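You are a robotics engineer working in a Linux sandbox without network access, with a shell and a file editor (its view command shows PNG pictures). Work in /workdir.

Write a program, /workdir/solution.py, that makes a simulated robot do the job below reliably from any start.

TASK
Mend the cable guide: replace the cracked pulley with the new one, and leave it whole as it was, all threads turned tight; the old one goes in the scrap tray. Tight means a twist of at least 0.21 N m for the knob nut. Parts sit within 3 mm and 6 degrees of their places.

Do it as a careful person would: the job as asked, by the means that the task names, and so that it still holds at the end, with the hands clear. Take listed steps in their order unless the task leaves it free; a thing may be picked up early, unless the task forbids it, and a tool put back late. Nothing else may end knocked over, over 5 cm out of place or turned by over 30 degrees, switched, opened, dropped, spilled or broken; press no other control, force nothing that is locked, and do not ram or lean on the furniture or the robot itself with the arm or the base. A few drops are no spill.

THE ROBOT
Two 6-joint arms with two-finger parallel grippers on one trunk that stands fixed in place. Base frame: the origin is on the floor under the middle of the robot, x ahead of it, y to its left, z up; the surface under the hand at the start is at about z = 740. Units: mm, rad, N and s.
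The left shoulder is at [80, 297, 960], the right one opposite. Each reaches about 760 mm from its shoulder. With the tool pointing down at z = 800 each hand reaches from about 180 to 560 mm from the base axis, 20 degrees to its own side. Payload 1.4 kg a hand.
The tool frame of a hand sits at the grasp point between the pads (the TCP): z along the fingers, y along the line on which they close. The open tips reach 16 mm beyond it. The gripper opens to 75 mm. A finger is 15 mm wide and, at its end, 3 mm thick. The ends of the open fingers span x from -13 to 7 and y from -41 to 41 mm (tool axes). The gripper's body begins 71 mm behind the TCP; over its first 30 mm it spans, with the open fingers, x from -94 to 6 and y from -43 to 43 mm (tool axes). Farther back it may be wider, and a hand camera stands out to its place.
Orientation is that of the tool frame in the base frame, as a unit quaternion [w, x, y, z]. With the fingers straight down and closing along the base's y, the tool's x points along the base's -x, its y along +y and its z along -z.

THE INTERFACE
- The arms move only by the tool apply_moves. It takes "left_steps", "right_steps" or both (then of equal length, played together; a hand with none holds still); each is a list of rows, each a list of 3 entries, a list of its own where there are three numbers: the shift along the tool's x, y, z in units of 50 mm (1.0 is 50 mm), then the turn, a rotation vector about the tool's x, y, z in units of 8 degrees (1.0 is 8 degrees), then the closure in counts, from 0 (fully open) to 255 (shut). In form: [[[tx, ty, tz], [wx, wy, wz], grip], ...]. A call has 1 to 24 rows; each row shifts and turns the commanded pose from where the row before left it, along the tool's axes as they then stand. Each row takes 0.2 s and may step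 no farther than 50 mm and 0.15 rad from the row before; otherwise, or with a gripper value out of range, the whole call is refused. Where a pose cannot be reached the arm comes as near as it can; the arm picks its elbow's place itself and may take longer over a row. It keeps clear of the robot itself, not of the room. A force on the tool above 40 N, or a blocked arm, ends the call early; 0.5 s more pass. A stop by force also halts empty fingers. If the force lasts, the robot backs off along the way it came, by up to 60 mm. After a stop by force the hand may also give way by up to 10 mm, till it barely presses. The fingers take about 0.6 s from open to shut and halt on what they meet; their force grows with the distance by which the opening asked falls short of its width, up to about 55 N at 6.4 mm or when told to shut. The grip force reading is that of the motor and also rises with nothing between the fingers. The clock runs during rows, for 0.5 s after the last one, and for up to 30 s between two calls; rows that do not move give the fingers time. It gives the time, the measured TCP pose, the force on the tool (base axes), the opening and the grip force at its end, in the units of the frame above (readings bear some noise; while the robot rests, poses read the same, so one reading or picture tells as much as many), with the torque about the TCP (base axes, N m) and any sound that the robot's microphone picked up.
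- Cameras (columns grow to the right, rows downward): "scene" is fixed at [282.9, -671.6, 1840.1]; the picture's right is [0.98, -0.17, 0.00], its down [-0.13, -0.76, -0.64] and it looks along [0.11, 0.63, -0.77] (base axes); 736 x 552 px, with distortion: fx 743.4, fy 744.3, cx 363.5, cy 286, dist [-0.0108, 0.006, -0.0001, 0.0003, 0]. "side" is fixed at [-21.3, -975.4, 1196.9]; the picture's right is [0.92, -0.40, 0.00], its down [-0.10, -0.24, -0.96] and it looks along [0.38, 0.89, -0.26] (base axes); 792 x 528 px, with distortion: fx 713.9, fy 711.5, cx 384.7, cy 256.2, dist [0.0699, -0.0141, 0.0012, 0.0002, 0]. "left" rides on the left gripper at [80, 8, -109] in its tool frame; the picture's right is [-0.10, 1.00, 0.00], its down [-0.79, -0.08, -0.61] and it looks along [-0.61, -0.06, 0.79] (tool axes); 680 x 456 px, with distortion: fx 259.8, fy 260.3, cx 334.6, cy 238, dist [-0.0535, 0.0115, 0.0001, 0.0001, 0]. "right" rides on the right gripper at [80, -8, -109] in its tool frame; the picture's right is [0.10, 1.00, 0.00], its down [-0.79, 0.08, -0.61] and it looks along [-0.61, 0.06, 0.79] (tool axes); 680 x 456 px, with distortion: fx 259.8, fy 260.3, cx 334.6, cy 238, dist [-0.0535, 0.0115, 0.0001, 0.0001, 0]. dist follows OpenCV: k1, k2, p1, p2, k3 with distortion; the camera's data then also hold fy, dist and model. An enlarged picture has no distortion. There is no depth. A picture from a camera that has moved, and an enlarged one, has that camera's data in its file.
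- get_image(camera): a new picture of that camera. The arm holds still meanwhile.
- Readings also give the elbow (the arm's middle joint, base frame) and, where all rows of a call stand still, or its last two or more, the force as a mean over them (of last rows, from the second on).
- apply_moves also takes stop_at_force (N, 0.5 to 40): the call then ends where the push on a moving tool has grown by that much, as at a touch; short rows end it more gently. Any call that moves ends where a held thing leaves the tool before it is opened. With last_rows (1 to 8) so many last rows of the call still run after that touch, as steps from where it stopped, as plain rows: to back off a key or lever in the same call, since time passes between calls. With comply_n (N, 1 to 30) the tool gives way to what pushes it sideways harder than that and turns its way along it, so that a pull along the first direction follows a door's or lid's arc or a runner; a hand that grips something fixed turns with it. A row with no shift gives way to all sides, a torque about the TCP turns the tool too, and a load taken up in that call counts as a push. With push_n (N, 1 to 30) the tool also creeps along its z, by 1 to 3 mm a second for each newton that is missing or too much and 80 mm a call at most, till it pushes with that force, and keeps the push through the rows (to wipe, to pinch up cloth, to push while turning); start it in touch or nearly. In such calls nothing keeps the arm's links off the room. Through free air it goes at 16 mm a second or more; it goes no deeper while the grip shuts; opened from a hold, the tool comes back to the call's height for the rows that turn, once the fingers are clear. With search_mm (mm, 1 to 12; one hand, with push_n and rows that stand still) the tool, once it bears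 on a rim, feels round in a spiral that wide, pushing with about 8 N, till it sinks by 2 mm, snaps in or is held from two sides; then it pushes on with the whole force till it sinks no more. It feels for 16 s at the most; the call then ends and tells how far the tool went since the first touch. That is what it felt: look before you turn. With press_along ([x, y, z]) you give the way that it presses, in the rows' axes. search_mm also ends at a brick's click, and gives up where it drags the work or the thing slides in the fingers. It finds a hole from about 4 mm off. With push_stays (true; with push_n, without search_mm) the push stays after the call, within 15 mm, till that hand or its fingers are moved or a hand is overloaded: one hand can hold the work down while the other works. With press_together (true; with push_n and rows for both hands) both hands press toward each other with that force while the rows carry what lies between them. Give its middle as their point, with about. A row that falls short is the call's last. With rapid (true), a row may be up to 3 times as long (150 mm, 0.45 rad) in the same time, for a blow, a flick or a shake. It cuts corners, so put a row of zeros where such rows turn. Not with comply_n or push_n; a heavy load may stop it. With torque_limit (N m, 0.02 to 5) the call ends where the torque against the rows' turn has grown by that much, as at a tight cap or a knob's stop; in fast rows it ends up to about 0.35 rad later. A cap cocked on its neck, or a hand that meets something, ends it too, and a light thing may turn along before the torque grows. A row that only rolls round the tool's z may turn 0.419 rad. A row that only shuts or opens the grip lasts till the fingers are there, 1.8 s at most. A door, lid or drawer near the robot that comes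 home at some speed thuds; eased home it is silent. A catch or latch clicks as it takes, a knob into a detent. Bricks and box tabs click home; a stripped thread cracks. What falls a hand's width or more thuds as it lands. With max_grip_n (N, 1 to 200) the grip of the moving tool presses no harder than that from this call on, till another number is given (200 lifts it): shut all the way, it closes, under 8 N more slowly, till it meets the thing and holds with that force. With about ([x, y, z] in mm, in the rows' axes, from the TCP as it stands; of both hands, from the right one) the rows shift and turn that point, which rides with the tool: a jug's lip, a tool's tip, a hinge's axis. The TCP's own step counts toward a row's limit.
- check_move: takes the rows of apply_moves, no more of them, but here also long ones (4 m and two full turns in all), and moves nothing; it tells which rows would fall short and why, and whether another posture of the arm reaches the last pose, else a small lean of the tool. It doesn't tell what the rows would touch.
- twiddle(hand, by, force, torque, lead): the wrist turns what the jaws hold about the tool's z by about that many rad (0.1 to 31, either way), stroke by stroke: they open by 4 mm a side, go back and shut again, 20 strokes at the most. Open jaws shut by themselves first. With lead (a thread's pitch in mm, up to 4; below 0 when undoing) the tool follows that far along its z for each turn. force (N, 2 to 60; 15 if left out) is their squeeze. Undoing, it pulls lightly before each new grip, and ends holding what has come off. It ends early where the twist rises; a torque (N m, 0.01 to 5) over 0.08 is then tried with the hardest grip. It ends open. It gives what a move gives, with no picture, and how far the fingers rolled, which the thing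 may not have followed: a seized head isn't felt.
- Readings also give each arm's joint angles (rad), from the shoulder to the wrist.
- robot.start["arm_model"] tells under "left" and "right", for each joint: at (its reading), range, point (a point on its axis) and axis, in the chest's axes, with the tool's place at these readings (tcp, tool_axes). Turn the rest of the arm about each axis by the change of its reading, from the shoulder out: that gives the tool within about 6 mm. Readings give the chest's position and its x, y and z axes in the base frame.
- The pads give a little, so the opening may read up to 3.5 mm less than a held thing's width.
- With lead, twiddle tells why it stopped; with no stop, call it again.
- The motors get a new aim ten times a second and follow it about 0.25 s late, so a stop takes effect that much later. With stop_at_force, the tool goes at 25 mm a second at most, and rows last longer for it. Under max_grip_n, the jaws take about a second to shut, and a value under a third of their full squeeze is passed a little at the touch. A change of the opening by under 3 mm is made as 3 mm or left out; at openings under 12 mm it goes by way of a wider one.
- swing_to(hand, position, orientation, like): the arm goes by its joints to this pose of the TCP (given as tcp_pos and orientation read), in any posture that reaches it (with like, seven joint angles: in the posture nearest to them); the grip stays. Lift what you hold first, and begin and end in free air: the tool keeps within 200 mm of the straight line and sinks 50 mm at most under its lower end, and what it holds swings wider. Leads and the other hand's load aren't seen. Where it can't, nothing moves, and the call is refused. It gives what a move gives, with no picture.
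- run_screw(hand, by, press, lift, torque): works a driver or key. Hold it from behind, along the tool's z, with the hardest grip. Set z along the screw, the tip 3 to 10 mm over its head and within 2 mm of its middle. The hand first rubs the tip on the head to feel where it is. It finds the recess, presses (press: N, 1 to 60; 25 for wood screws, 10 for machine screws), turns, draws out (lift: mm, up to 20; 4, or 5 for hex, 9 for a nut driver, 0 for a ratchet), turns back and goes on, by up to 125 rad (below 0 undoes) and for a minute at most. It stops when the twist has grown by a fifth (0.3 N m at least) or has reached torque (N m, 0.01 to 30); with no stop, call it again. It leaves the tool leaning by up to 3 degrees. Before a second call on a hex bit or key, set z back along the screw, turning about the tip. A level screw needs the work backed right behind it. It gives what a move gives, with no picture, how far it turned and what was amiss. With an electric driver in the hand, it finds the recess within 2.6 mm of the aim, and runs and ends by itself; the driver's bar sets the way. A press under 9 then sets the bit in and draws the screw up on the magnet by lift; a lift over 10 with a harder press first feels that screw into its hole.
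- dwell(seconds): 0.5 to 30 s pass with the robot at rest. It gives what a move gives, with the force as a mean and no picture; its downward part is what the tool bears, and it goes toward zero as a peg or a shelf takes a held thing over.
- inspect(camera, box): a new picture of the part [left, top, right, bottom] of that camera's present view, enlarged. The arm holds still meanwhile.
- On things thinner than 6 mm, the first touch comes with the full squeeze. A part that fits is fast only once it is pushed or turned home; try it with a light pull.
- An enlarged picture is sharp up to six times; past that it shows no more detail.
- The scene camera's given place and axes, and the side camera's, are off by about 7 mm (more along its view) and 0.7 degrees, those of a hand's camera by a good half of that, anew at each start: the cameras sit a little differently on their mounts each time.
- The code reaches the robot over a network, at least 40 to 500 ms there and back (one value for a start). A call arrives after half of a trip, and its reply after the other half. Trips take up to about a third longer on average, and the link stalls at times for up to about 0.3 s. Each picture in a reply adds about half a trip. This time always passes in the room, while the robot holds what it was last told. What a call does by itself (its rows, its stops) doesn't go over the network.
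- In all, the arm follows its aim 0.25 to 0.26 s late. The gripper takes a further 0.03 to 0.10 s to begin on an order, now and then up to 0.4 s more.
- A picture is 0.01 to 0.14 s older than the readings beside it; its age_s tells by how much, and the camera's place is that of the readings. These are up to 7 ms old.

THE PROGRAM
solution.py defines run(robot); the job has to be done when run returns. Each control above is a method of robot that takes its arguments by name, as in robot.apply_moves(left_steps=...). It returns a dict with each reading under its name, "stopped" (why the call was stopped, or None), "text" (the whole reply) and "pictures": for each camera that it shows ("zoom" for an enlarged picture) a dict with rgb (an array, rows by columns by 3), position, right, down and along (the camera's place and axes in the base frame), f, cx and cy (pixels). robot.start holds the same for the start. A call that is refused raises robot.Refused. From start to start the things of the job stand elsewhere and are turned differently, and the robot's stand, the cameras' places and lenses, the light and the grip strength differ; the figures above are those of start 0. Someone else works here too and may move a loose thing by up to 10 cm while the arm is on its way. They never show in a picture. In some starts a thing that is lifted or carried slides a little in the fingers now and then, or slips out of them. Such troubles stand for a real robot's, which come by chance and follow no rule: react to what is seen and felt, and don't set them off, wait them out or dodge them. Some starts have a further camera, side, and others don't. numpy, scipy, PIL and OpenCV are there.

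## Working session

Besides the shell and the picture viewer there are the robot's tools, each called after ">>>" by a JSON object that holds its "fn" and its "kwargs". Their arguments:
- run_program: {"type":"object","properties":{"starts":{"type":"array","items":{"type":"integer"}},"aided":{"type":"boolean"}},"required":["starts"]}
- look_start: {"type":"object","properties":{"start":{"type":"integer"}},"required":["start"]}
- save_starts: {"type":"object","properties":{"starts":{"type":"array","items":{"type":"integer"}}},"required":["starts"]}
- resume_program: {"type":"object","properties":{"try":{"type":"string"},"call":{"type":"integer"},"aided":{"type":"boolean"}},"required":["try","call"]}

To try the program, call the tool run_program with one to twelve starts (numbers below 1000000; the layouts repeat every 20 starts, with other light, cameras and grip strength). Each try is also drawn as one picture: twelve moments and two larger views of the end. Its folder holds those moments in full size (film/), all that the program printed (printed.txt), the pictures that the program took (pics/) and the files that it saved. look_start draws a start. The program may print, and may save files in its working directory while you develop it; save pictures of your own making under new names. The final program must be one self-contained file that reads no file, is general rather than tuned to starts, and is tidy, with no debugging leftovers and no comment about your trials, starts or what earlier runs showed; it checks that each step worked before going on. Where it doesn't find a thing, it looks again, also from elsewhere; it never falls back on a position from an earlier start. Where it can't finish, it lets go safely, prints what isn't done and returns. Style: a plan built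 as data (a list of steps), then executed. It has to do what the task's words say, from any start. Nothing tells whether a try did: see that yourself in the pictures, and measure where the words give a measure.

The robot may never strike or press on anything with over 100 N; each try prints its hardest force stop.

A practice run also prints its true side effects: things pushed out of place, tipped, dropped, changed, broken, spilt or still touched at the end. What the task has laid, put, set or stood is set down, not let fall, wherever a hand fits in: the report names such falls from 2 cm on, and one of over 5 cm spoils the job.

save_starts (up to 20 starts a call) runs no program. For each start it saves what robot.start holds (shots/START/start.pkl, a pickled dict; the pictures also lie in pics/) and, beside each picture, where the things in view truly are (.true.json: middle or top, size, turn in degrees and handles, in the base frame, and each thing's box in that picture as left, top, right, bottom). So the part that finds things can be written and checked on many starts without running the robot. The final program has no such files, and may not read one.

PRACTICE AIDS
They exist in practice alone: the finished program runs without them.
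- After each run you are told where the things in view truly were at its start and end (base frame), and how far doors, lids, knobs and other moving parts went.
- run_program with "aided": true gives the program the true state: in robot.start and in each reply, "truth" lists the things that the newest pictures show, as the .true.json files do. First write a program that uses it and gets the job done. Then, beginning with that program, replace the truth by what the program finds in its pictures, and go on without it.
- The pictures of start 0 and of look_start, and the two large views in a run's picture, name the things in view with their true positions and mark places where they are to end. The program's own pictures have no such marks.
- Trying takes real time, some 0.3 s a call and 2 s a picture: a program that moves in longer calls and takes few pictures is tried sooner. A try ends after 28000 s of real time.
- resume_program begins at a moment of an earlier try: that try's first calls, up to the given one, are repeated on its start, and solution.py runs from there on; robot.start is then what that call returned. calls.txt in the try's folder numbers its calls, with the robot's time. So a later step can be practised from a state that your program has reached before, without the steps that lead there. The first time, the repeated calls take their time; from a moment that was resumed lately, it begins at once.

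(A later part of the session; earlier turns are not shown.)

```bash
cd /workdir; cat dev/cell.py
```

```text
from arm import *  # DEV

# ---------------------------------------------------------------- what is known of the bench

LEAN = 11 * DEG  # puts the wrist right over the fingertips, so that the hand can turn on the spot
TRAVEL_Z = BOARD_Z + 105  # the tool's height on its way from place to place
CLEARANCE = 13.0  # between what is carried and what it passes
EASY_REACH = 490.0  # from an arm's foot: farther out it is nearly stretched, and moves coarsely


def hand_over(height, yaw, lean=LEAN):
    """The tool's pose with its pads on the z axis and its fingertips at a height."""
    axes = downward(yaw, lean)
    pads = axes @ (0, 0, 11)
    lowest = min((axes @ (x, 0, 16))[2] for x in (7, -4))
    return pose((-pads[0], -pads[1], height - lowest), axes)


def hand_hull(gap):
    """Points on the outside of the fingers, the gripper and its camera, in the tool's axes."""
    half = gap / 2
    levels = ((16, (-6, 7), (half, half + 4)), (0, (-18, -5, 7), (half, half + 6)),
              (-12, (-28, -10, 8), (half, half + 8)), (-26, (-43, -18, 8), (half, half + 13)),
              (-40, (-58, -25, 8), (half, half + 19)), (-71, (-94, -44, 6), (15, 45)),
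              (-105, (-94, 6, 105), (15, 45)), (-140, (-94, 110), (20, 60)))
    return np.array([(x, sign * y, z) for z, xs, ys in levels for x in xs for y in ys for sign in (1, -1)], float)


def raised(T, height):
    return shifted(T, UP * height)


def aloft(T):
    return raised(T, max(0.0, TRAVEL_Z - T[2, 3]))


def apart(a, b):
    """The level distance between two poses."""
    return norm(a[:2, 3] - b[:2, 3])


def box_corners(half_x, half_y, low, high):
    return np.array([(x, y, z) for x in (-half_x, half_x) for y in (-half_y, half_y) for z in (low, high)], float)


def on_plane(points):
    return np.c_[points, np.zeros(len(points))]


class Part:
    """A part of the guide, with its seat and its spot, on either side, for putting it by (the guide's axes)."""

    def __init__(self, name, kind, seat, spot, colour, seated=True):
        self.name, self.kind, self.seat, self.spot = name, kind, pose(seat), np.array(spot, float)
        self.colour = colour  # brightness and blueness, as logarithms of their ratios to the wood's
        self.seated = seated  # on its peg
        self.lost = False
        self.pose = None  # in the base frame, while it rests somewhere
        self.grasp = None  # in the tool's axes, while it is held

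    @property
    def size(self):
        return float(np.linalg.norm(self.kind.outline[0], axis=1).max())

    @property
    def level(self):
        """Whether it lies flat on the board."""
        return abs(self.pose[2, 3] - BOARD_Z) < 3 and tilt_of(self.pose) < 2.5 * DEG

    def yaws(self, step=6 * DEG):
        period = self.kind.period
        return np.arange(0, period, step) - period / 2 if period else [0.0]

    def likeness(self, view, top, wood):
        """How well (0 to 1) the colour of a top face at this pose suits the part."""
        points, normals = self.kind.outline
        red, green, blue = np.log((view.colour_at(apply(top, on_plane(points - 3 * normals))) + 5) / (wood + 5))
        self.seen_colour = (round(float(green), 2), round(float(blue - red), 2))  # DBG
        brightness, blueness = self.colour
        return float(np.exp(-0.5 * (((green - brightness) / 0.7) ** 2 + ((blue - red - blueness) / 0.22) ** 2)))


class Bench:
    """Where things are, how the cameras find them, and how a hand can get at them."""

    def __init__(self, robot):
        self.robot = robot
        self.arms = [Arm(robot, "left"), Arm(robot, "right")]
        self.guide = None
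        self.tray = None
        self.parts = {part.name: part for part in (
            Part("left nut", NUT, (0, STUD_Y, 46), (10, 138), (-0.7, 0.4)),
            Part("right nut", NUT, (0, -STUD_Y, 46), (10, 138), (-0.7, 0.4)),
            Part("cover bar", BAR, (0, 0, 38), (-100, 0), (0.3, 0.4)),
            Part("collar", COLLAR, (0, 0, 28), (-50, 135), (0.0, -0.5)),
            Part("cracked pulley", PULLEY, (0, 0, 10), (-110, 135), (-0.2, 0.0)),
            Part("new pulley", PULLEY, (0, 0, 10), (-110, 135), (0.3, 0.35), seated=False))}

    def set_guide(self, place):
        place = flat(place[0, 3], place[1, 3], BOARD_Z, yaw_of(place))
        for part in self.parts.values():
            if part.seated:
                part.pose = place @ (part.seat if part.pose is None else inv(self.guide) @ part.pose)
        self.guide = place

    def things(self, skip=None):
        """The frame and the resting parts, each as a shape and its pose."""
        return [(FRAME, self.guide)] + [(part.kind.shape, part.pose) for part in self.parts.values()
                                        if part is not skip and part.pose is not None]

    def covers(self, arm, eye, skip=None):
        """All that may hide something from a hand's camera, in the camera's axes."""
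        tool = inv(arm.mount)
        held = [] if arm.load in (None, skip) else [(arm.load.kind.shape, tool @ arm.load.grasp)]
        return [(shape, inv(eye) @ place) for shape, place in self.things(skip)] + held + [(Fingers(arm.gap), tool)]

    # ------------------------------------------------------------ seeing

    @staticmethod
    def sight_guide(views):
        """Where some pictures show the guide's green plate, the likeliest place first."""
        middle = flat(420, 0, BOARD_Z)
        places = [place for view in views for place in find_outline(
            view, inv(view.pose) @ raised(middle, 8), PLATE, 300, np.arange(-24, 25, 6) * DEG, GREEN, count=2)]
        note('  guide', [np.round(place, 2) for place in sorted(places, reverse=True)[:3]])  # DBG
        return [middle @ flat(x, y, 0, yaw) for score, x, y, yaw in sorted(places, reverse=True) if score > 0.3]

    def sight_tray(self, arm, place, radius):
        """Looks for the scrap tray's red rim round a place; tells whether it is there."""
        view = arm.picture(apply(place, box_corners(radius + 60, radius + 60, 0, 30)))
        rim = flat(*place[:2, 3], BOARD_Z + 30, yaw_of(place))
        covers = self.covers(arm, arm.eye)
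        places = find_outline(view, inv(arm.eye) @ rim, TRAY_RIM, radius, np.arange(-90, 90, 6) * DEG, RED, covers, 1)
        note('  tray', np.round(places, 2))  # DBG
        if not places or places[0][0] < 0.45:
            return False
        _, x, y, yaw = places[0]
        self.tray = rim @ flat(x, y, -30, yaw)
        record('tray', view, TRAY, Fit(inv(arm.eye) @ self.tray, places[0][0], 0, None), covers)  # DBG
        return True

    def sight(self, arm, part, place, radius):
        """Where round a place the camera sees something like a loose part, the likeliest first."""
        kind, found = part.kind, []
        view = arm.picture(apply(place, box_corners(radius + part.size, radius + part.size, 0, 20)))
        eye, top = arm.eye, flat(*place[:2, 3], BOARD_Z + kind.height - 2, yaw_of(place))
        covers = [(shape, T) for shape, T in self.covers(arm, eye, part) if shape is not FRAME]
        for score, x, y, yaw in find_outline(view, inv(eye) @ top, kind.outline, radius, part.yaws(), ANY, covers, 10):
            face = top @ flat(x, y, 0, yaw)
            found.append((score * part.likeness(view, inv(eye) @ face, arm.wood), raised(face, -kind.height)))
        found.sort(key=lambda entry: -entry[0])
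        note('  sight', part.name, [(round(s, 2), p[:2, 3].round()) for s, p in found[:4]])  # DBG
        return [place for score, place in found[:2] if score > 0.15]

    def find_mount(self, arm):
        """Finds how the camera really sits on the hand, from the fingers in its picture."""
        view = arm.picture(apply(arm.pose, [(7, y, z) for y in (-55, 55) for z in (16, -40)]), 4)
        starts = np.random.default_rng(0).normal(size=(12, 3)) * 2.5
        fit = max((best_fit(view, Fingers(arm.gap), inv(arm.nominal_mount) @ pose(start), [4, 4, 4, .007, .007, .007])
                   for start in starts), key=merit)
        record('fingers', view, Fingers(arm.gap), fit, [])  # DBG
        note('  fingers %.2f %d' % fit[1:3], gap_between(arm.nominal_mount, inv(fit.pose)))  # DBG
        if fit.score < 0.55:
            raise Trouble(f"the {arm.side} camera does not show its fingers clearly")
        arm.mount = inv(fit.pose)

    def see_frame(self, arm, radius=0.0):
        """The frame's fit in a new picture, searched for within a radius if need be; or None."""
        eye = arm.eye
        if len(visible_edges(arm.camera, FRAME, inv(eye) @ self.guide, self.covers(arm, eye)[1:])[0]) < 110:
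            return None
        view = arm.picture(apply(self.guide, box_corners(50 + radius, 92 + radius, 0, 40)), 8)
        guess = inv(arm.eye) @ self.guide

        def fit_at(T, spread):
            return best_fit(view, FRAME, T, spread, self.covers(arm, self.guide @ inv(T))[1:], tries=18, middle=20)

        fits = [fit_at(guess, [4, 4, 4, .02, .02, .02])]
        if radius or fits[0].score < 0.68:
            yaws = np.arange(-10, 11, 2) * DEG if radius else [0.0]
            places = find_outline(view, guess @ pose(UP * 8), PLATE, radius + 15, yaws, GREEN,
                                  self.covers(arm, arm.eye)[-1:], count=2)
            fits += [fit_at(guess @ flat(x, y, 0, yaw), [10, 10, 10, .06, .06, .06]) for _, x, y, yaw in places]
        fit = max(fits, key=merit)
        record('frame', view, FRAME, fit, self.covers(arm, self.guide @ inv(fit.pose))[1:])  # DBG
        if fit.score < 0.55 or fit.count < 100:
            note('  no frame %.2f %d' % fit[1:3])  # DBG
            return None
        if arm.wood is None:
            arm.wood = view.colour_at(apply(fit.pose, on_plane(box_outline(75, 115, 30, 8)[0])))
        return fit

    def look(self, arm):
        """Puts the arm's model right by the frame; tells whether the frame could be seen."""
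        fit = self.see_frame(arm) or self.see_frame(arm, 25)
        if fit:
            arm.correct(self.guide, fit)
        return fit is not None

    def locate(self, arm, part, radius=14.0):
        """Looks for a loose part near its last place; tells whether it is there."""
        kind, reach = part.kind, part.size + radius
        top = part.pose @ pose(UP * kind.height)
        view = arm.picture(apply(top, box_corners(reach, reach, -kind.height, 0)), 4)
        eye = arm.eye
        covers = self.covers(arm, eye, part)
        guesses = [inv(eye) @ top @ flat(x, y, -kind.height, yaw) for _, x, y, yaw in
                   find_outline(view, inv(eye) @ top, kind.outline, radius, part.yaws(), others=covers)]
        fits = [best_fit(view, kind.shape, guess, [8, 8, *play, 0.3 if kind.period else 0.01], covers, tries=10,
                         middle=kind.height) for play in ((1.5, .01, .01), (10, .25, .25)) for guess in guesses]
        if not fits:
            return False
        fit = preferred(fits[:len(guesses)], fits[len(guesses):])
        likeness = part.likeness(view, fit.pose @ pose(UP * kind.height), arm.wood)
        record(part.name, view, kind.shape, fit, covers)  # DBG
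        note('  locate', part.name, '%.2f %d' % fit[1:3], (eye @ fit.pose)[:3, 3].round(1), 'tilt %.1f' % (tilt_of(eye @ fit.pose) / DEG), 'like %.2f' % likeness, part.seen_colour)  # DBG
        if fit.score < 0.52 or fit.count < 40 or likeness < 0.05:
            return False
        part.pose = eye @ fit.pose
        return True

    def gauge(self, arm, part, heights):
        """Finds a part on its peg, at one of some heights over its seat; gives that height, or None."""
        kind, seat = part.kind, self.guide @ part.seat
        halves = np.abs(kind.outline[0]).max(0) + 2
        view = arm.picture(apply(seat, box_corners(*halves, min(heights), max(heights) + kind.height)), 4)
        eye = arm.eye
        covers = self.covers(arm, eye, part)
        yaws = part.yaws(18 * DEG) if kind is NUT else [0.0]
        spread = [0.5, 0.5, 3, .02, .02, 0.3 if kind is NUT else 0.01]
        fit = max((best_fit(view, kind.shape, inv(eye) @ seat @ flat(0, 0, height, yaw), spread, covers, tries=3,
                            middle=kind.height) for height in heights for yaw in yaws), key=merit)
        found = inv(seat) @ eye @ fit.pose
        record(part.name, view, kind.shape, fit, covers)  # DBG
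        note('  gauge', part.name, '%.2f %d' % fit[1:3], found[:3, 3].round(1), 'tilt %.1f yaw %.0f' % (tilt_of(found) / DEG, yaw_of(found) / DEG))  # DBG
        if fit.score < 0.45 or fit.count < 25 or norm(found[:2, 3]) > 2.5:
            return None
        part.pose = seat @ flat(0, 0, found[2, 3], yaw_of(found))
        return found[2, 3]

    def see_load(self, arm):
        """Measures how the held part sits between the fingers; tells whether it could."""
        part, kind = arm.load, arm.load.kind
        halves = np.abs(kind.outline[0]).max(0) + 5
        view = arm.picture(apply(arm.pose @ part.grasp, box_corners(*halves, -4, kind.height + 2)), 4)
        covers = self.covers(arm, arm.eye, part)[-1:]
        guesses = [inv(arm.mount) @ part.grasp @ flat(0, 0, 0, yaw)
                   for yaw in (part.yaws(18 * DEG) if kind is NUT else [0.0])]
        fit = preferred(*([best_fit(view, kind.shape, guess, [*play, 0.3 if kind is NUT else 0.02], covers, tries=10,
                                    middle=kind.height) for guess in guesses]
                          for play in ((1.5, 1.5, 0.8, .015, .015), (5, 5, 4, .15, .15))))
        record('held ' + part.name, view, kind.shape, fit, covers)  # DBG
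        change = gap_between(arm.pose @ part.grasp, arm.eye @ fit.pose)  # DBG
        note('  load', part.name, '%.2f %d' % fit[1:3], (arm.mount @ fit.pose)[:3, 3].round(1), change[:3].round(1), (change[3:] / DEG).round(1), arm.gap)  # DBG
        if fit.score < 0.45:
            return False
        part.grasp = arm.mount @ fit.pose
        return True

    # ------------------------------------------------------------ planning

    def obstacles(self, skip, tray=True):
        things = self.things(skip) + [(FIXTURES, self.guide), (SHOULDERS, pose())]
        return things + [(TRAY, self.tray)] * (tray and self.tray is not None)

    def headroom(self, arm, hand):
        """How low the tool may be at this place for its load to pass over everything."""
        part = arm.load
        outline = on_plane(part.kind.outline[0][::2])
        points = np.r_[hand_hull(arm.gap), apply(part.grasp, np.r_[outline, outline * 0.55, outline[:1] * 0])]
        points = apply(hand, points)
        drops = np.arange(hand[2, 3] - TRAVEL_Z, points[:, 2].min() - BOARD_Z - CLEARANCE, 4.0)
        tried = (points[None] - drops[:, None, None] * UP).reshape(-1, 3)
        room = np.min([shape.distance(apply(inv(place), tried)) for shape, place in self.obstacles(part)], axis=0)
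        clear = np.cumprod(room.reshape(len(drops), len(points)).min(1) > CLEARANCE).sum()
        return TRAVEL_Z - 4.0 * max(clear - 1, 0)

    def choose(self, arm, hands, part, tray, spare):
        """Of some tool poses, the one that the arm reaches with most room for the hand."""
        hull = hand_hull(part.kind.width + 18)
        obstacles = [(shape, inv(place)) for shape, place in self.obstacles(part, tray)]
        now, ranked = arm.pose, []
        for hand in hands:
            roll = abs(wrap(heading_of(hand) - arm.bearing(hand[:3, 3])))
            if roll > 2.05 - 0.05 * spare:
                continue
            room = np.min([shape.distance(apply(back @ hand, hull)) for shape, back in obstacles], axis=0)
            way = gap_between(now, hand)
            change = 25 * norm(way[3:]) if norm(way[:2]) < 20 else 0
            if room.min() > 1.5 * spare - 1:
                cramp = (np.maximum(9 - room, 0) ** 2).sum() / 4
                ranked.append((4 * roll + change + cramp + 60 * abs(hand[2, 1]), hand))
        for _, hand in sorted(ranked, key=lambda pair: pair[0]):
            if arm.room(hand) > 0.05 + 0.08 * spare and arm.room(aloft(hand)) > 0.02 + 0.06 * spare:
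                return hand
        return None

    def grasp_for(self, arm, part, place=None, spare=False):
        """A pose in which the arm can take the part (with room to spare, if asked), or None."""
        place = part.pose if place is None else place
        yaws = (90, -90) if part.kind is BAR else range(0, 360, 10)
        tip = part.kind.tip + (2.5 if place[2, 3] < BOARD_Z - 4 or tilt_of(place) > 3 * DEG else 0)
        for lean in (LEAN, 20 * DEG, 32 * DEG, 44 * DEG):
            hands = [place @ hand_over(tip, yaw * DEG, lean) for yaw in yaws]
            hand = self.choose(arm, hands, part, not self.in_tray(place), spare)
            if hand is not None:
                return hand
        return None

    def release_for(self, arm, place, spare=False):
        """A pose in which the arm's load stands at a place (the bar the same way round if it can), or None."""
        part = arm.load
        for yaws in ([0], [180]) if part.kind is BAR else [range(0, 360, 10)]:
            hands = [place @ flat(0, 0, 0, yaw * DEG) @ inv(part.grasp) for yaw in yaws]
            hand = self.choose(arm, hands, part, not self.in_tray(place), spare)
            if hand is not None:
                return hand
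        return None

    @staticmethod
    def squared(arm, place):
        """The place, turned about its upright as the load now is (the bar: end for end or not at all)."""
        yaw = yaw_of(inv(place) @ arm.pose @ arm.load.grasp)
        return place @ flat(0, 0, 0, math.pi * round(yaw / math.pi) if arm.load.kind is BAR else yaw)

    def in_tray(self, place):
        return self.tray is not None and TRAY.distance(apply(inv(self.tray), place[None, :3, 3]), 0)[0] < 0

    def is_scrapped(self, part):
        return part.pose is not None and self.in_tray(part.pose) and tilt_of(part.pose) < 12 * DEG

    def free_spots(self, arm, taker):
        """Places on the bare board with room for an arm's load, the handiest for both arms first."""
        part = arm.load
        outline = on_plane(part.kind.outline[0])

        def cost(cell):
            place = apply(self.guide, (*cell, 0))
            farthest = max(arm.distance(place), taker.distance(place))
            return (norm((cell[0], abs(cell[1])) - part.spot) + 0.3 * norm((place - arm.pose[:3, 3])[:2])
                    + 0.1 * farthest + 3 * max(farthest - EASY_REACH, 0))

        for cell in sorted(((x, y) for x in range(-130, 71, 10) for y in range(-165, 166, 15)), key=cost):
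            place = self.guide @ flat(*cell, 0)
            if all(shape.distance(apply(inv(at) @ place, outline), BOARD_Z + 1 - at[2, 3]).min() > 22
                   for shape, at in self.obstacles(part)):
                yield place

    def nearest_arm(self, place):
        return min(self.arms, key=lambda arm: arm.distance(place[:3, 3]))

    def other(self, arm):
        return self.arms[1 - self.arms.index(arm)]
```

```bash
cd /workdir; cat dev/job.py
```

```text
from cell import *  # DEV

# ---------------------------------------------------------------- the job

PITCH = 1.25  # the studs' thread, mm a turn
THREAD = 7.5  # how far a nut runs on it
CARRY_N, TURN_N, SPIN_N, HARDEST_N = 40, 25, 12, 200  # grips
TIGHT_NM = 0.50  # the wrist's reading for a tight nut: up to 0.16 N m of it is the wrist's own friction
ATTEMPTS = 6
PROBES = ((0, 0), (0, 0), (1, 0), (-1, 0), (0, 1), (0, -1), (2, 0), (-2, 0))  # where a peg is felt for (mm)
STATIONS = ((10, 290), (10, -290), (-40, 0), (-90, 150), (-90, -150), (60, 150), (60, -150),
            (-70, 400), (-70, -400), (80, 400), (80, -400))  # the places searched round, in the guide's axes


class Missing(Trouble):
    """A part is not where it was thought to be."""

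    def __init__(self, part):
        super().__init__(f"the {part.name} is not where it was")
        self.part = part


class Astray(Trouble):
    """A camera does not find the guide where it should."""


class Job(Bench):
    """The steps that the plan is made of."""

    # ------------------------------------------------------------ moving

    def unload(self, arm):
        """Takes note that the hand's load now rests below it."""
        part, arm.load = arm.load, None
        place = arm.pose @ part.grasp
        part.pose, part.grasp = flat(*place[:2, 3], BOARD_Z, yaw_of(place)), None
        return part

    def travel(self, arm, target):
        """Goes to a pose: over the top of everything, but no higher than need be with a load."""
        way = gap_between(arm.pose, target)
        if norm(way[:2]) < 12 and norm(way[3:]) < 15 * DEG:
            return arm.glide(target, speed=50)
        if not arm.load:
            start, end = aloft(arm.pose), aloft(target)
            return arm.glide(start, *arm.sweep(start, end), target, speed=130)
        path = [arm.pose, *arm.sweep(arm.pose, target, 15, 0.11)]
        heights = np.array([self.headroom(arm, hand) for hand in path])
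        heights[[0, -1]] = np.maximum(heights[[0, -1]], (arm.pose[2, 3], target[2, 3]))
        stages = np.abs(np.subtract.outer(*[np.arange(len(path))] * 2))
        heights = (heights - 14 * np.maximum(stages - 0.5, 0)).max(1)
        note('  carry', (heights - BOARD_Z).round())  # DBG
        arm.glide(*(raised(hand, z - hand[2, 3]) for hand, z in zip(path, heights)), target, speed=105)

    def rest(self, arm):
        if not arm.resting:
            self.travel(arm, pose((250, 340 if arm.side == "left" else -340, 1000), downward(0, LEAN)))
            arm.resting = True

    def engage(self, arm):
        """Clears the way for an arm and makes sure that it knows where it is."""
        self.rest(self.other(arm))
        arm.resting = False
        if not arm.calibrated:
            self.calibrate(arm)

    def vantage(self, arm, place, height, aside=0.0, lean=LEAN):
        """Takes the hand to where its camera looks down on a place."""
        bearing = arm.bearing(place[:3, 3])
        for back in (20, -15, 45, 70, -50, *range(95, 300, 25)):
            hand = flat(*place[:2, 3], BOARD_Z, bearing + aside) @ pose((-back, 0, 0)) @ hand_over(height, 0, lean)
            if arm.room(hand) > 0.15 and self.is_clear(hand):
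                return self.travel(arm, hand)
        raise Trouble(f"the {arm.side} arm cannot look at {np.round(place[:2, 3])}")

    def is_clear(self, hand):
        hull = apply(hand, hand_hull(75))
        return SHOULDERS.distance(hull).min() > 10 and (
            self.guide is None or FIXTURES.distance(apply(inv(self.guide), hull)).min() > 15)

    def calibrate(self, arm):
        """Finds the camera's mount, then the guide, and fits the arm's model to it from a few sides."""
        first = not any(each.calibrated for each in self.arms)
        self.vantage(arm, self.guide, 150)
        if arm.mount is arm.nominal_mount:
            self.find_mount(arm)
        fit = self.see_frame(arm, 45)
        if fit is None:
            raise Astray(f"the {arm.side} camera does not find the guide")
        if first:
            self.set_guide(arm.eye @ fit.pose)
        arm.correct(self.guide, fit)
        for aside in (0.7, -0.7):
            self.vantage(arm, self.guide, 110, aside)
            self.look(arm)
        arm.calibrated = True

    def look_for_sure(self, arm):
        if not self.look(arm):
            raise Astray(f"the {arm.side} camera does not find the guide")

    # ------------------------------------------------------------ searching

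    def guide_sightings(self):
        """Places where the guide seems to be: by what was last seen, then as the hands look about."""
        if self.guide is None:
            yield from self.sight_guide([View(picture) for picture in self.robot.start["pictures"].values()])[:2]
        else:
            yield self.guide
        for y in (100, -100, 300, -300):
            place = flat(380, y, BOARD_Z)
            arm = self.nearest_arm(place)
            self.rest(self.other(arm))
            arm.resting = False
            self.vantage(arm, place, 200, lean=0)
            yield from self.sight_guide([arm.picture()])[:1]

    def lookouts(self, last):
        """Takes a camera over one part of the bench after another, from where a thing last was."""
        places = [self.guide @ pose((x, y, 0)) for x, y in STATIONS]
        if last is not None:
            places = [last] + sorted(places, key=lambda place: apart(place, last))
        for place in places:
            arm = self.nearest_arm(place)
            self.engage(arm)
            try:
                self.vantage(arm, place, 160, lean=0)
            except Trouble:
                continue
            self.look(arm)
            yield arm, place

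    def search_tray(self):
        if not any(self.sight_tray(arm, place, 150) for arm, place in self.lookouts(self.tray)):
            raise Trouble("the scrap tray cannot be found")

    def search(self, part):
        """Finds a part anywhere: on its peg if it was lost there, or loose on the bench."""
        last, part.pose, part.seated = part.pose, None, False
        if last is not None and apart(last, self.guide @ part.seat) < 15 and self.on_peg(part) is not None:
            return
        for arm, station in self.lookouts(last):
            for place in self.sight(arm, part, station, 150):
                if self.confirm(part, place):
                    return
        part.pose = last
        raise Trouble(f"the {part.name} cannot be found")

    def confirm(self, part, place):
        """Looks closely whether a part is at a place."""
        arm = self.nearest_arm(place)
        self.engage(arm)
        for aside in (0.0, 0.8):
            self.vantage(arm, place, 85, aside)
            self.look(arm)
            part.pose = place
            if self.locate(arm, part, 30):
                return True
            part.pose = None
        return False

    def on_peg(self, part):
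        """How high over its seat a part sits on its peg, or None."""
        arm, seat = self.fitter(part), self.guide @ part.seat
        self.engage(arm)
        self.vantage(arm, seat, 85)
        self.look_for_sure(arm)
        height = self.gauge(arm, part, np.arange(0, part.kind.peg - part.seat[2, 3], 4.0))
        part.seated = height is not None
        return height

    # ------------------------------------------------------------ handling

    def needed(self, hand, arm, part):
        if hand is None:
            raise Trouble(f"the {arm.side} hand cannot get at the {part.name}")
        return hand

    def pick(self, arm, part):
        """Takes a part from where it rests and lifts it clear."""
        kind = part.kind
        self.engage(arm)
        arm.grip(kind.width + 18)
        for height in (50, kind.height + 4):
            self.travel(arm, raised(self.needed(self.grasp_for(arm, part), arm, part), height))
            if part.seated:
                self.look_for_sure(arm)
            else:
                self.look(arm)
                if not self.locate(arm, part):
                    raise Missing(part)
        hand = self.needed(self.grasp_for(arm, part), arm, part)
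        arm.glide(raised(hand, kind.height + 2), speed=40)
        arm.glide(hand, speed=20)
        arm.settle(hand, 1.0, 0.8, DEG)
        miss = gap_between(arm.pose, hand)
        note('  at grasp', miss[:3].round(1))  # DBG
        if norm(miss[:2]) > 7 or abs(miss[2]) > kind.height / 2:
            raise Trouble(f"the fingers do not get round the {part.name}")
        self.clamp(arm, part, CARRY_N)
        self.lift(arm, part)

    @staticmethod
    def clamp(arm, part, force):
        """Shuts the fingers on a part."""
        for _ in range(2):
            arm.grip(0, max_grip_n=force)
            if -5 < arm.gap - part.kind.width < 4:
                return
            note('  clamp', arm.gap)  # DBG
        raise Trouble(f"the fingers do not close on the {part.name}")

    def lift(self, arm, part):
        """Lifts the part that is between the fingers clear of everything."""
        part.grasp = inv(arm.pose) @ part.pose
        part.grasp[1, 3] = 0
        arm.load, part.pose, part.seated = part, None, False
        arm.glide(raised(arm.pose, max(self.headroom(arm, arm.pose) - arm.pose[2, 3], 10)), speed=20, learn=False)
        self.see_load(arm)

    def put(self, arm, place):
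        """Sets the load down at a place and draws the hand back."""
        part = arm.load
        self.travel(arm, raised(self.needed(self.release_for(arm, place), arm, part), 18))
        if apart(place, self.guide) < 200:
            self.look(arm)
        self.see_load(arm)
        hand = self.squared(arm, place) @ inv(part.grasp)
        arm.glide(raised(hand, 7), speed=40)
        arm.glide(raised(hand, -2), speed=15, learn=False)
        note('  set down', gap_between(arm.pose, hand)[:3].round(1))  # DBG
        self.let_go(arm)
        arm.glide(raised(arm.pose, 45), speed=60)
        part.pose[2, 3] = place[2, 3]
        if not self.locate(arm, part):
            raise Missing(part)

    def let_go(self, arm):
        arm.grip(self.unload(arm).kind.width + 16)

    def put_by(self, arm, taker):
        """Sets the load down on the board, where the taker can get it again."""
        part = arm.load
        for place in self.free_spots(arm, taker):
            if self.release_for(arm, place, True) is not None and self.grasp_for(taker, part, place, True) is not None:
                return self.put(arm, place)
        raise Trouble(f"there is no room to set the {part.name} down")

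    def take(self, arm, part):
        """Gets a part into a hand, by way of the other hand if that has the easier reach."""
        other = self.other(arm)
        if part.pose is not None and self.grasp_for(other, part) is not None:
            far = arm.distance(part.pose[:3, 3]) > max(EASY_REACH + 20, other.distance(part.pose[:3, 3]))
            if far or self.grasp_for(arm, part, spare=True) is None:
                self.pick(other, part)
        if other.load is part:
            self.put_by(other, arm)
        if arm.load is not part:
            self.pick(arm, part)

    def held_squarely(self, arm):
        """Whether the load is seen to sit in the fingers as it should for being fitted."""
        part = arm.load
        if not self.see_load(arm):
            return False
        tips = apply(inv(part.grasp), (1.5, 0, 16))
        lean = tilt_of(inv(part.grasp) @ pose(axes=downward()))
        note('  held', tips.round(1), round(lean / DEG, 1))  # DBG
        return norm(tips[:2]) < 6 and -1.5 < tips[2] - part.kind.tip < 4 and lean < 24 * DEG

    def fitter(self, part):
        """The arm that works at a part's seat."""
        return self.nearest_arm(self.guide @ part.seat)

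    def line_up(self, arm, top):
        """Hangs the load just over a pose, so that a dip will land it there."""
        part = arm.load
        angle = (0.4 if part.kind is BAR else 3.0) * DEG
        hanging = False
        for _ in range(6):
            if hanging:
                arm.steer(part.grasp, top, angle)
            else:
                arm.glide(raised(top, 4) @ inv(part.grasp), speed=15)
            self.look(arm)
            miss = arm.landing(part.grasp, top)[0]
            height = (arm.pose @ part.grasp - top)[2, 3]
            note('  align', miss[:2].round(1), 'h %.1f' % height, (miss[3:] / DEG).round(1))  # DBG
            hanging = 0.8 < height < 9 and norm(miss[3:5]) < 1.8 * DEG
            if hanging and norm(miss[:2]) < 0.6 and abs(miss[5]) < angle:
                return

    def goes_on(self, arm, top):
        """Dips the load; tells whether all of it has come down past the top of its peg."""
        part = arm.load
        for depth in (5, 7):
            arm.dip((arm.pose @ part.grasp - top)[2, 3] + depth, learn=False)
            self.see_load(arm)
            note('  dipped', gap_between(arm.pose @ part.grasp, top)[:3].round(1), arm.force)  # DBG
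            if apply(arm.pose @ part.grasp, on_plane(part.kind.outline[0]))[:, 2].max() < top[2, 3] - 1.8:
                return True
        return False

    def slide_on(self, arm, bottom):
        """Lowers the load over its peg until it is a height above its seat."""
        part = arm.load
        seat, entry = self.guide @ part.seat, part.kind.peg - part.seat[2, 3]
        hand = self.needed(self.release_for(arm, raised(seat, bottom)), arm, part)
        self.travel(arm, raised(hand, entry - bottom + 12))
        self.look_for_sure(arm)
        for ahead, aside in PROBES:
            if not self.see_load(arm):
                raise Trouble(f"the {part.name} is not seen in the fingers")
            nudge = rot(UP * heading_of(arm.pose)) @ (ahead, aside, 0)
            top = self.squared(arm, shifted(seat, nudge + UP * entry))
            self.line_up(arm, top)
            if self.goes_on(arm, top):
                arm.glide(raised(self.squared(arm, seat), bottom - 1.5) @ inv(part.grasp), speed=12, learn=False)
                note('  down', gap_between(arm.pose @ part.grasp, raised(seat, bottom))[:3].round(1), arm.force)  # DBG
                return
            arm.glide(raised(arm.pose, top[2, 3] + 6 - (arm.pose @ part.grasp)[2, 3]), speed=12, learn=False)
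        raise Trouble(f"the {part.name} does not go onto its peg")

    # ------------------------------------------------------------ nuts

    def stroke_ends(self, arm, nut):
        """The headings between which the hand can turn a nut, the lower first."""
        seat = self.guide @ nut.seat
        bearing = arm.bearing(seat[:3, 3])
        ends = []
        for way in (-1, 1):
            reach = 0
            while reach < 100 and arm.room(self.over_nut(nut, 8, bearing + way * (reach + 10) * DEG)) > 0.12:
                reach += 10
            ends.append(bearing + way * reach * DEG)
        if ends[1] - ends[0] < 50 * DEG:
            raise Trouble(f"the {arm.side} hand has no room to turn the {nut.name}")
        return ends

    def over_nut(self, nut, rise, heading):
        return pose((self.guide @ nut.seat)[:3, 3]) @ hand_over(NUT.tip + rise, heading)

    def turn(self, arm, nut, rises, headings, spin=1.6, **options):
        """Turns the hand about a nut's stud, from one rise and heading to another."""
        count = int(abs(headings[1] - headings[0]) / 0.3) + 1
        stages = zip(*(np.linspace(*ends, count + 1)[1:] for ends in (rises, headings)))
        arm.glide(*(self.over_nut(nut, *stage) for stage in stages), spin=spin, rapid=spin > 0.7, **options)

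    def reach_nut(self, arm, nut, heading):
        """Brings the open fingers down round a nut on its stud; gives the nut's rise."""
        self.engage(arm)
        arm.grip(50)
        self.travel(arm, self.over_nut(nut, 40, heading))
        self.look_for_sure(arm)
        rise = self.gauge(arm, nut, (0, THREAD / 2, THREAD))
        if rise is None:
            raise Missing(nut)
        arm.glide(self.over_nut(nut, rise, heading), speed=40)
        self.look(arm)
        return rise

    def grip_nut(self, arm, nut, rise, heading, force):
        arm.settle(self.over_nut(nut, rise, heading), 1.5, 1.5, 2 * DEG, tries=2)
        self.clamp(arm, nut, force)

    def comes_off(self, arm, nut):
        """Pulls lightly on the gripped nut; tells whether it slides up its stud."""
        self.clamp(arm, nut, CARRY_N)
        start = arm.pose
        arm.glide(raised(start, 7), speed=10, learn=False)
        note('  pull', gap_between(arm.pose, raised(start, 7))[:3].round(1), arm.force, truth_of(arm, nut, self.guide))  # DBG
        pulled = arm.pose[2, 3] - start[2, 3]
        if self.look(arm) and (self.gauge(arm, nut, (THREAD, THREAD + 3, THREAD + 6)) or 0) > THREAD + 1.5:
            return True
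        arm.glide(raised(arm.pose, -pulled), speed=10, learn=False)
        return False

    def pull_tight(self, arm, nut, rise, heading, last):
        """Turns the gripped nut on in small steps, feeling the twist; tells whether it came tight."""
        twists = [0.3]
        while heading > last + DEG:
            step = min(np.interp(twists[-1], (0.2, 0.3), (14, 4)) * DEG, heading - last)
            self.turn(arm, nut, (rise, rise), (heading, heading - step), spin=0.5, learn=False)
            heading -= step
            twists.append(float(-arm.torque @ arm.pose[:3, 2]))
            note('  twist %.0f %.2f' % (heading / DEG, twists[-1]), arm.gap, arm.force, truth_of(arm, nut, self.guide))  # DBG
            if twists[-1] > TIGHT_NM and twists[-2] > TIGHT_NM - 0.15:
                return True
        return False

    # ------------------------------------------------------------ steps

    def find_guide(self):
        """Finds the guide and measures an arm against it."""
        for arm in self.arms:
            arm.calibrated = False
        for place in self.guide_sightings():
            self.set_guide(place)
            try:
                return self.engage(self.nearest_arm(place))
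            except Trouble:
                continue
        raise Trouble("the guide cannot be found")

    def find(self, name):
        self.search(self.parts[name])

    def unscrew(self, name):
        """Turns a nut off its thread and lifts it from the stud."""
        nut = self.parts[name]
        arm = self.fitter(nut)
        if arm.load is nut or not nut.seated:
            return
        first, last = self.stroke_ends(arm, nut)
        lead = PITCH * (last - first) / (2 * math.pi)
        run = self.reach_nut(arm, nut, first)
        for stroke in range(int(2 * THREAD / lead) + 2):
            rise, risen = min(run, THREAD), min(run + lead, THREAD + 0.5)
            self.grip_nut(arm, nut, rise, first, HARDEST_N if run < lead else TURN_N)
            self.turn(arm, nut, (rise, risen), (first, last), learn=False)
            run += lead
            note('  stroke', stroke, 'run %.1f' % run, arm.gap, arm.torque, truth_of(arm, nut, self.guide))  # DBG
            if run > THREAD + 0.7 and self.comes_off(arm, nut):
                return self.lift(arm, nut)
            arm.grip(50)
            self.turn(arm, nut, (risen, risen), (last, first))
            if stroke % 3 == 2:
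                self.look(arm)
                seen = self.gauge(arm, nut, (risen,))
                if seen is not None and seen < THREAD - 1:
                    run = seen
        raise Trouble(f"the {name} does not come off")

    def set_aside(self, name):
        """Takes a part off the guide and sets it down beside it."""
        part = self.parts[name]
        arm = self.fitter(part)
        self.take(arm, part)
        self.put_by(arm, arm)

    def scrap(self, name):
        """Lays a part in the scrap tray."""
        part = self.parts[name]
        if self.is_scrapped(part):
            return
        arm = self.nearest_arm(self.tray)
        self.take(arm, part)
        for _ in range(2):
            self.travel(arm, raised(self.needed(self.release_for(arm, raised(self.tray, 4)), arm, part), 41))
            if not self.sight_tray(arm, self.tray, 110):
                self.search_tray()
        self.put(arm, raised(self.tray, 4))
        if not self.is_scrapped(part):
            raise Trouble(f"the {name} is not in the tray")

    def mount(self, name):
        """Slides a part onto its peg."""
        part = self.parts[name]
        arm = self.fitter(part)
        bottom = THREAD if part.kind is NUT else 0.0
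        if arm.load is not part and part.seated:
            height = self.on_peg(part)
            if height is None:
                raise Missing(part)
            if height < bottom + 1.5:
                return
        self.take(arm, part)
        if not self.held_squarely(arm):
            self.put_by(arm, arm)
            self.pick(arm, part)
        self.slide_on(arm, bottom)
        self.let_go(arm)
        part.seated, part.pose = True, raised(self.guide @ part.seat, bottom)
        arm.glide(raised(arm.pose, 30), speed=40)
        self.look(arm)
        height = self.gauge(arm, part, (bottom, bottom + 4))
        if height is None or height > bottom + 1.5:
            raise Trouble(f"the {name} is not on its seat")

    def tighten(self, name):
        """Runs a nut down its thread with a light grip, then pulls it tight."""
        nut = self.parts[name]
        arm = self.fitter(nut)
        if not nut.seated:
            self.mount(name)
        last, first = self.stroke_ends(arm, nut)
        lead = PITCH * (first - last) / (2 * math.pi)
        rise = self.reach_nut(arm, nut, first)
        for stroke in range(int(2 * THREAD / lead) + 4):
            tight = False
            if rise > lead + 0.7:
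                self.grip_nut(arm, nut, rise, first, SPIN_N)
                self.turn(arm, nut, (rise, rise - lead - 0.5), (first, last), learn=False)
            else:
                self.grip_nut(arm, nut, rise, first, HARDEST_N)
                tight = self.pull_tight(arm, nut, max(rise - lead, 0), first, last)
            note('  stroke', stroke, 'rise %.1f' % rise, arm.gap, arm.torque, truth_of(arm, nut, self.guide))  # DBG
            rise = max(rise - lead, 0)
            arm.grip(50)
            if tight:
                break
            self.turn(arm, nut, (rise, rise), (last, first))
            if stroke % 3 == 2 or rise < 3 * lead:
                self.look(arm)
                rise = self.gauge(arm, nut, (rise, min(rise + 2.5, THREAD))) or rise
        else:
            raise Trouble(f"the {name} does not come tight")
        arm.glide(raised(arm.pose, 30), speed=40)
        self.look(arm)
        rise = self.gauge(arm, nut, (0, THREAD / 2, THREAD))
        if rise is None or rise > 1.5:
            raise Trouble(f"the {name} binds before it is down on the bar")

    def withdraw(self):
        for arm in self.arms:
            self.rest(arm)

    # ------------------------------------------------------------ running the plan

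    def back_off(self):
        """Takes the working hand straight up, open unless it still carries something."""
        for arm in self.arms:
            if arm.load:
                arm.grip(0, max_grip_n=CARRY_N)
            if arm.emptied:
                self.unload(arm).lost = True
            if not arm.resting:
                if not arm.load:
                    arm.grip(min(max(arm.gap + 16, 50), 75))
                arm.glide(aloft(arm.pose), speed=40, learn=False)

    def recover(self, trouble):
        """Backs off and finds again whatever has been lost."""
        if isinstance(trouble, Missing):
            trouble.part.lost = True
        self.back_off()
        if isinstance(trouble, Astray):
            self.find_guide()
        for part in self.parts.values():
            if part.lost:
                self.search(part)
                part.lost = False

    def attempt(self, step):
        """Does a step, beginning it anew after trouble; tells whether it is done."""
        action, *names = step
        trouble = None
        for _ in range(ATTEMPTS):
            try:
                if trouble:
                    self.recover(trouble)
                getattr(self, action)(*names)
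                return True
            except (Trouble, self.robot.Refused) as error:
                print(f"{' '.join(step)}: {error}")
                note('  TROUBLE', error)  # DBG
                trouble = error
        return False

    def empty_hands(self):
        """Sets down whatever is held: on a free spot, or else on what lies under it."""
        self.back_off()
        for arm in self.arms:
            if arm.load:
                try:
                    self.put_by(arm, arm)
                except Trouble:
                    self.lower_load(arm)

    def lower_load(self, arm):
        if arm.load:
            with suppress(Stopped):
                arm.glide(raised(arm.pose, BOARD_Z - (arm.pose @ arm.load.grasp)[2, 3]), speed=20, stop_at_force=15)
            self.let_go(arm)
        self.back_off()


PLAN = [
    ("find_guide",),
    ("find", "new pulley"),
    ("search_tray",),
    ("unscrew", "left nut"),
    ("set_aside", "left nut"),
    ("unscrew", "right nut"),
    ("set_aside", "right nut"),
    ("set_aside", "cover bar"),
    ("set_aside", "collar"),
    ("scrap", "cracked pulley"),
    ("mount", "new pulley"),
    ("mount", "collar"),
    ("mount", "cover bar"),
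    ("mount", "left nut"),
    ("tighten", "left nut"),
    ("mount", "right nut"),
    ("tighten", "right nut"),
    ("withdraw",),
]


def run(robot):
    job = Job(robot)
    for index, step in enumerate(PLAN):
        if not job.attempt(step):
            job.attempt(("empty_hands",))
            job.attempt(("withdraw",))
            print("Not done:", "; ".join(" ".join(step) for step in PLAN[index:]))
            return
    print("The guide is mended and the cracked pulley is in the scrap tray.")
```

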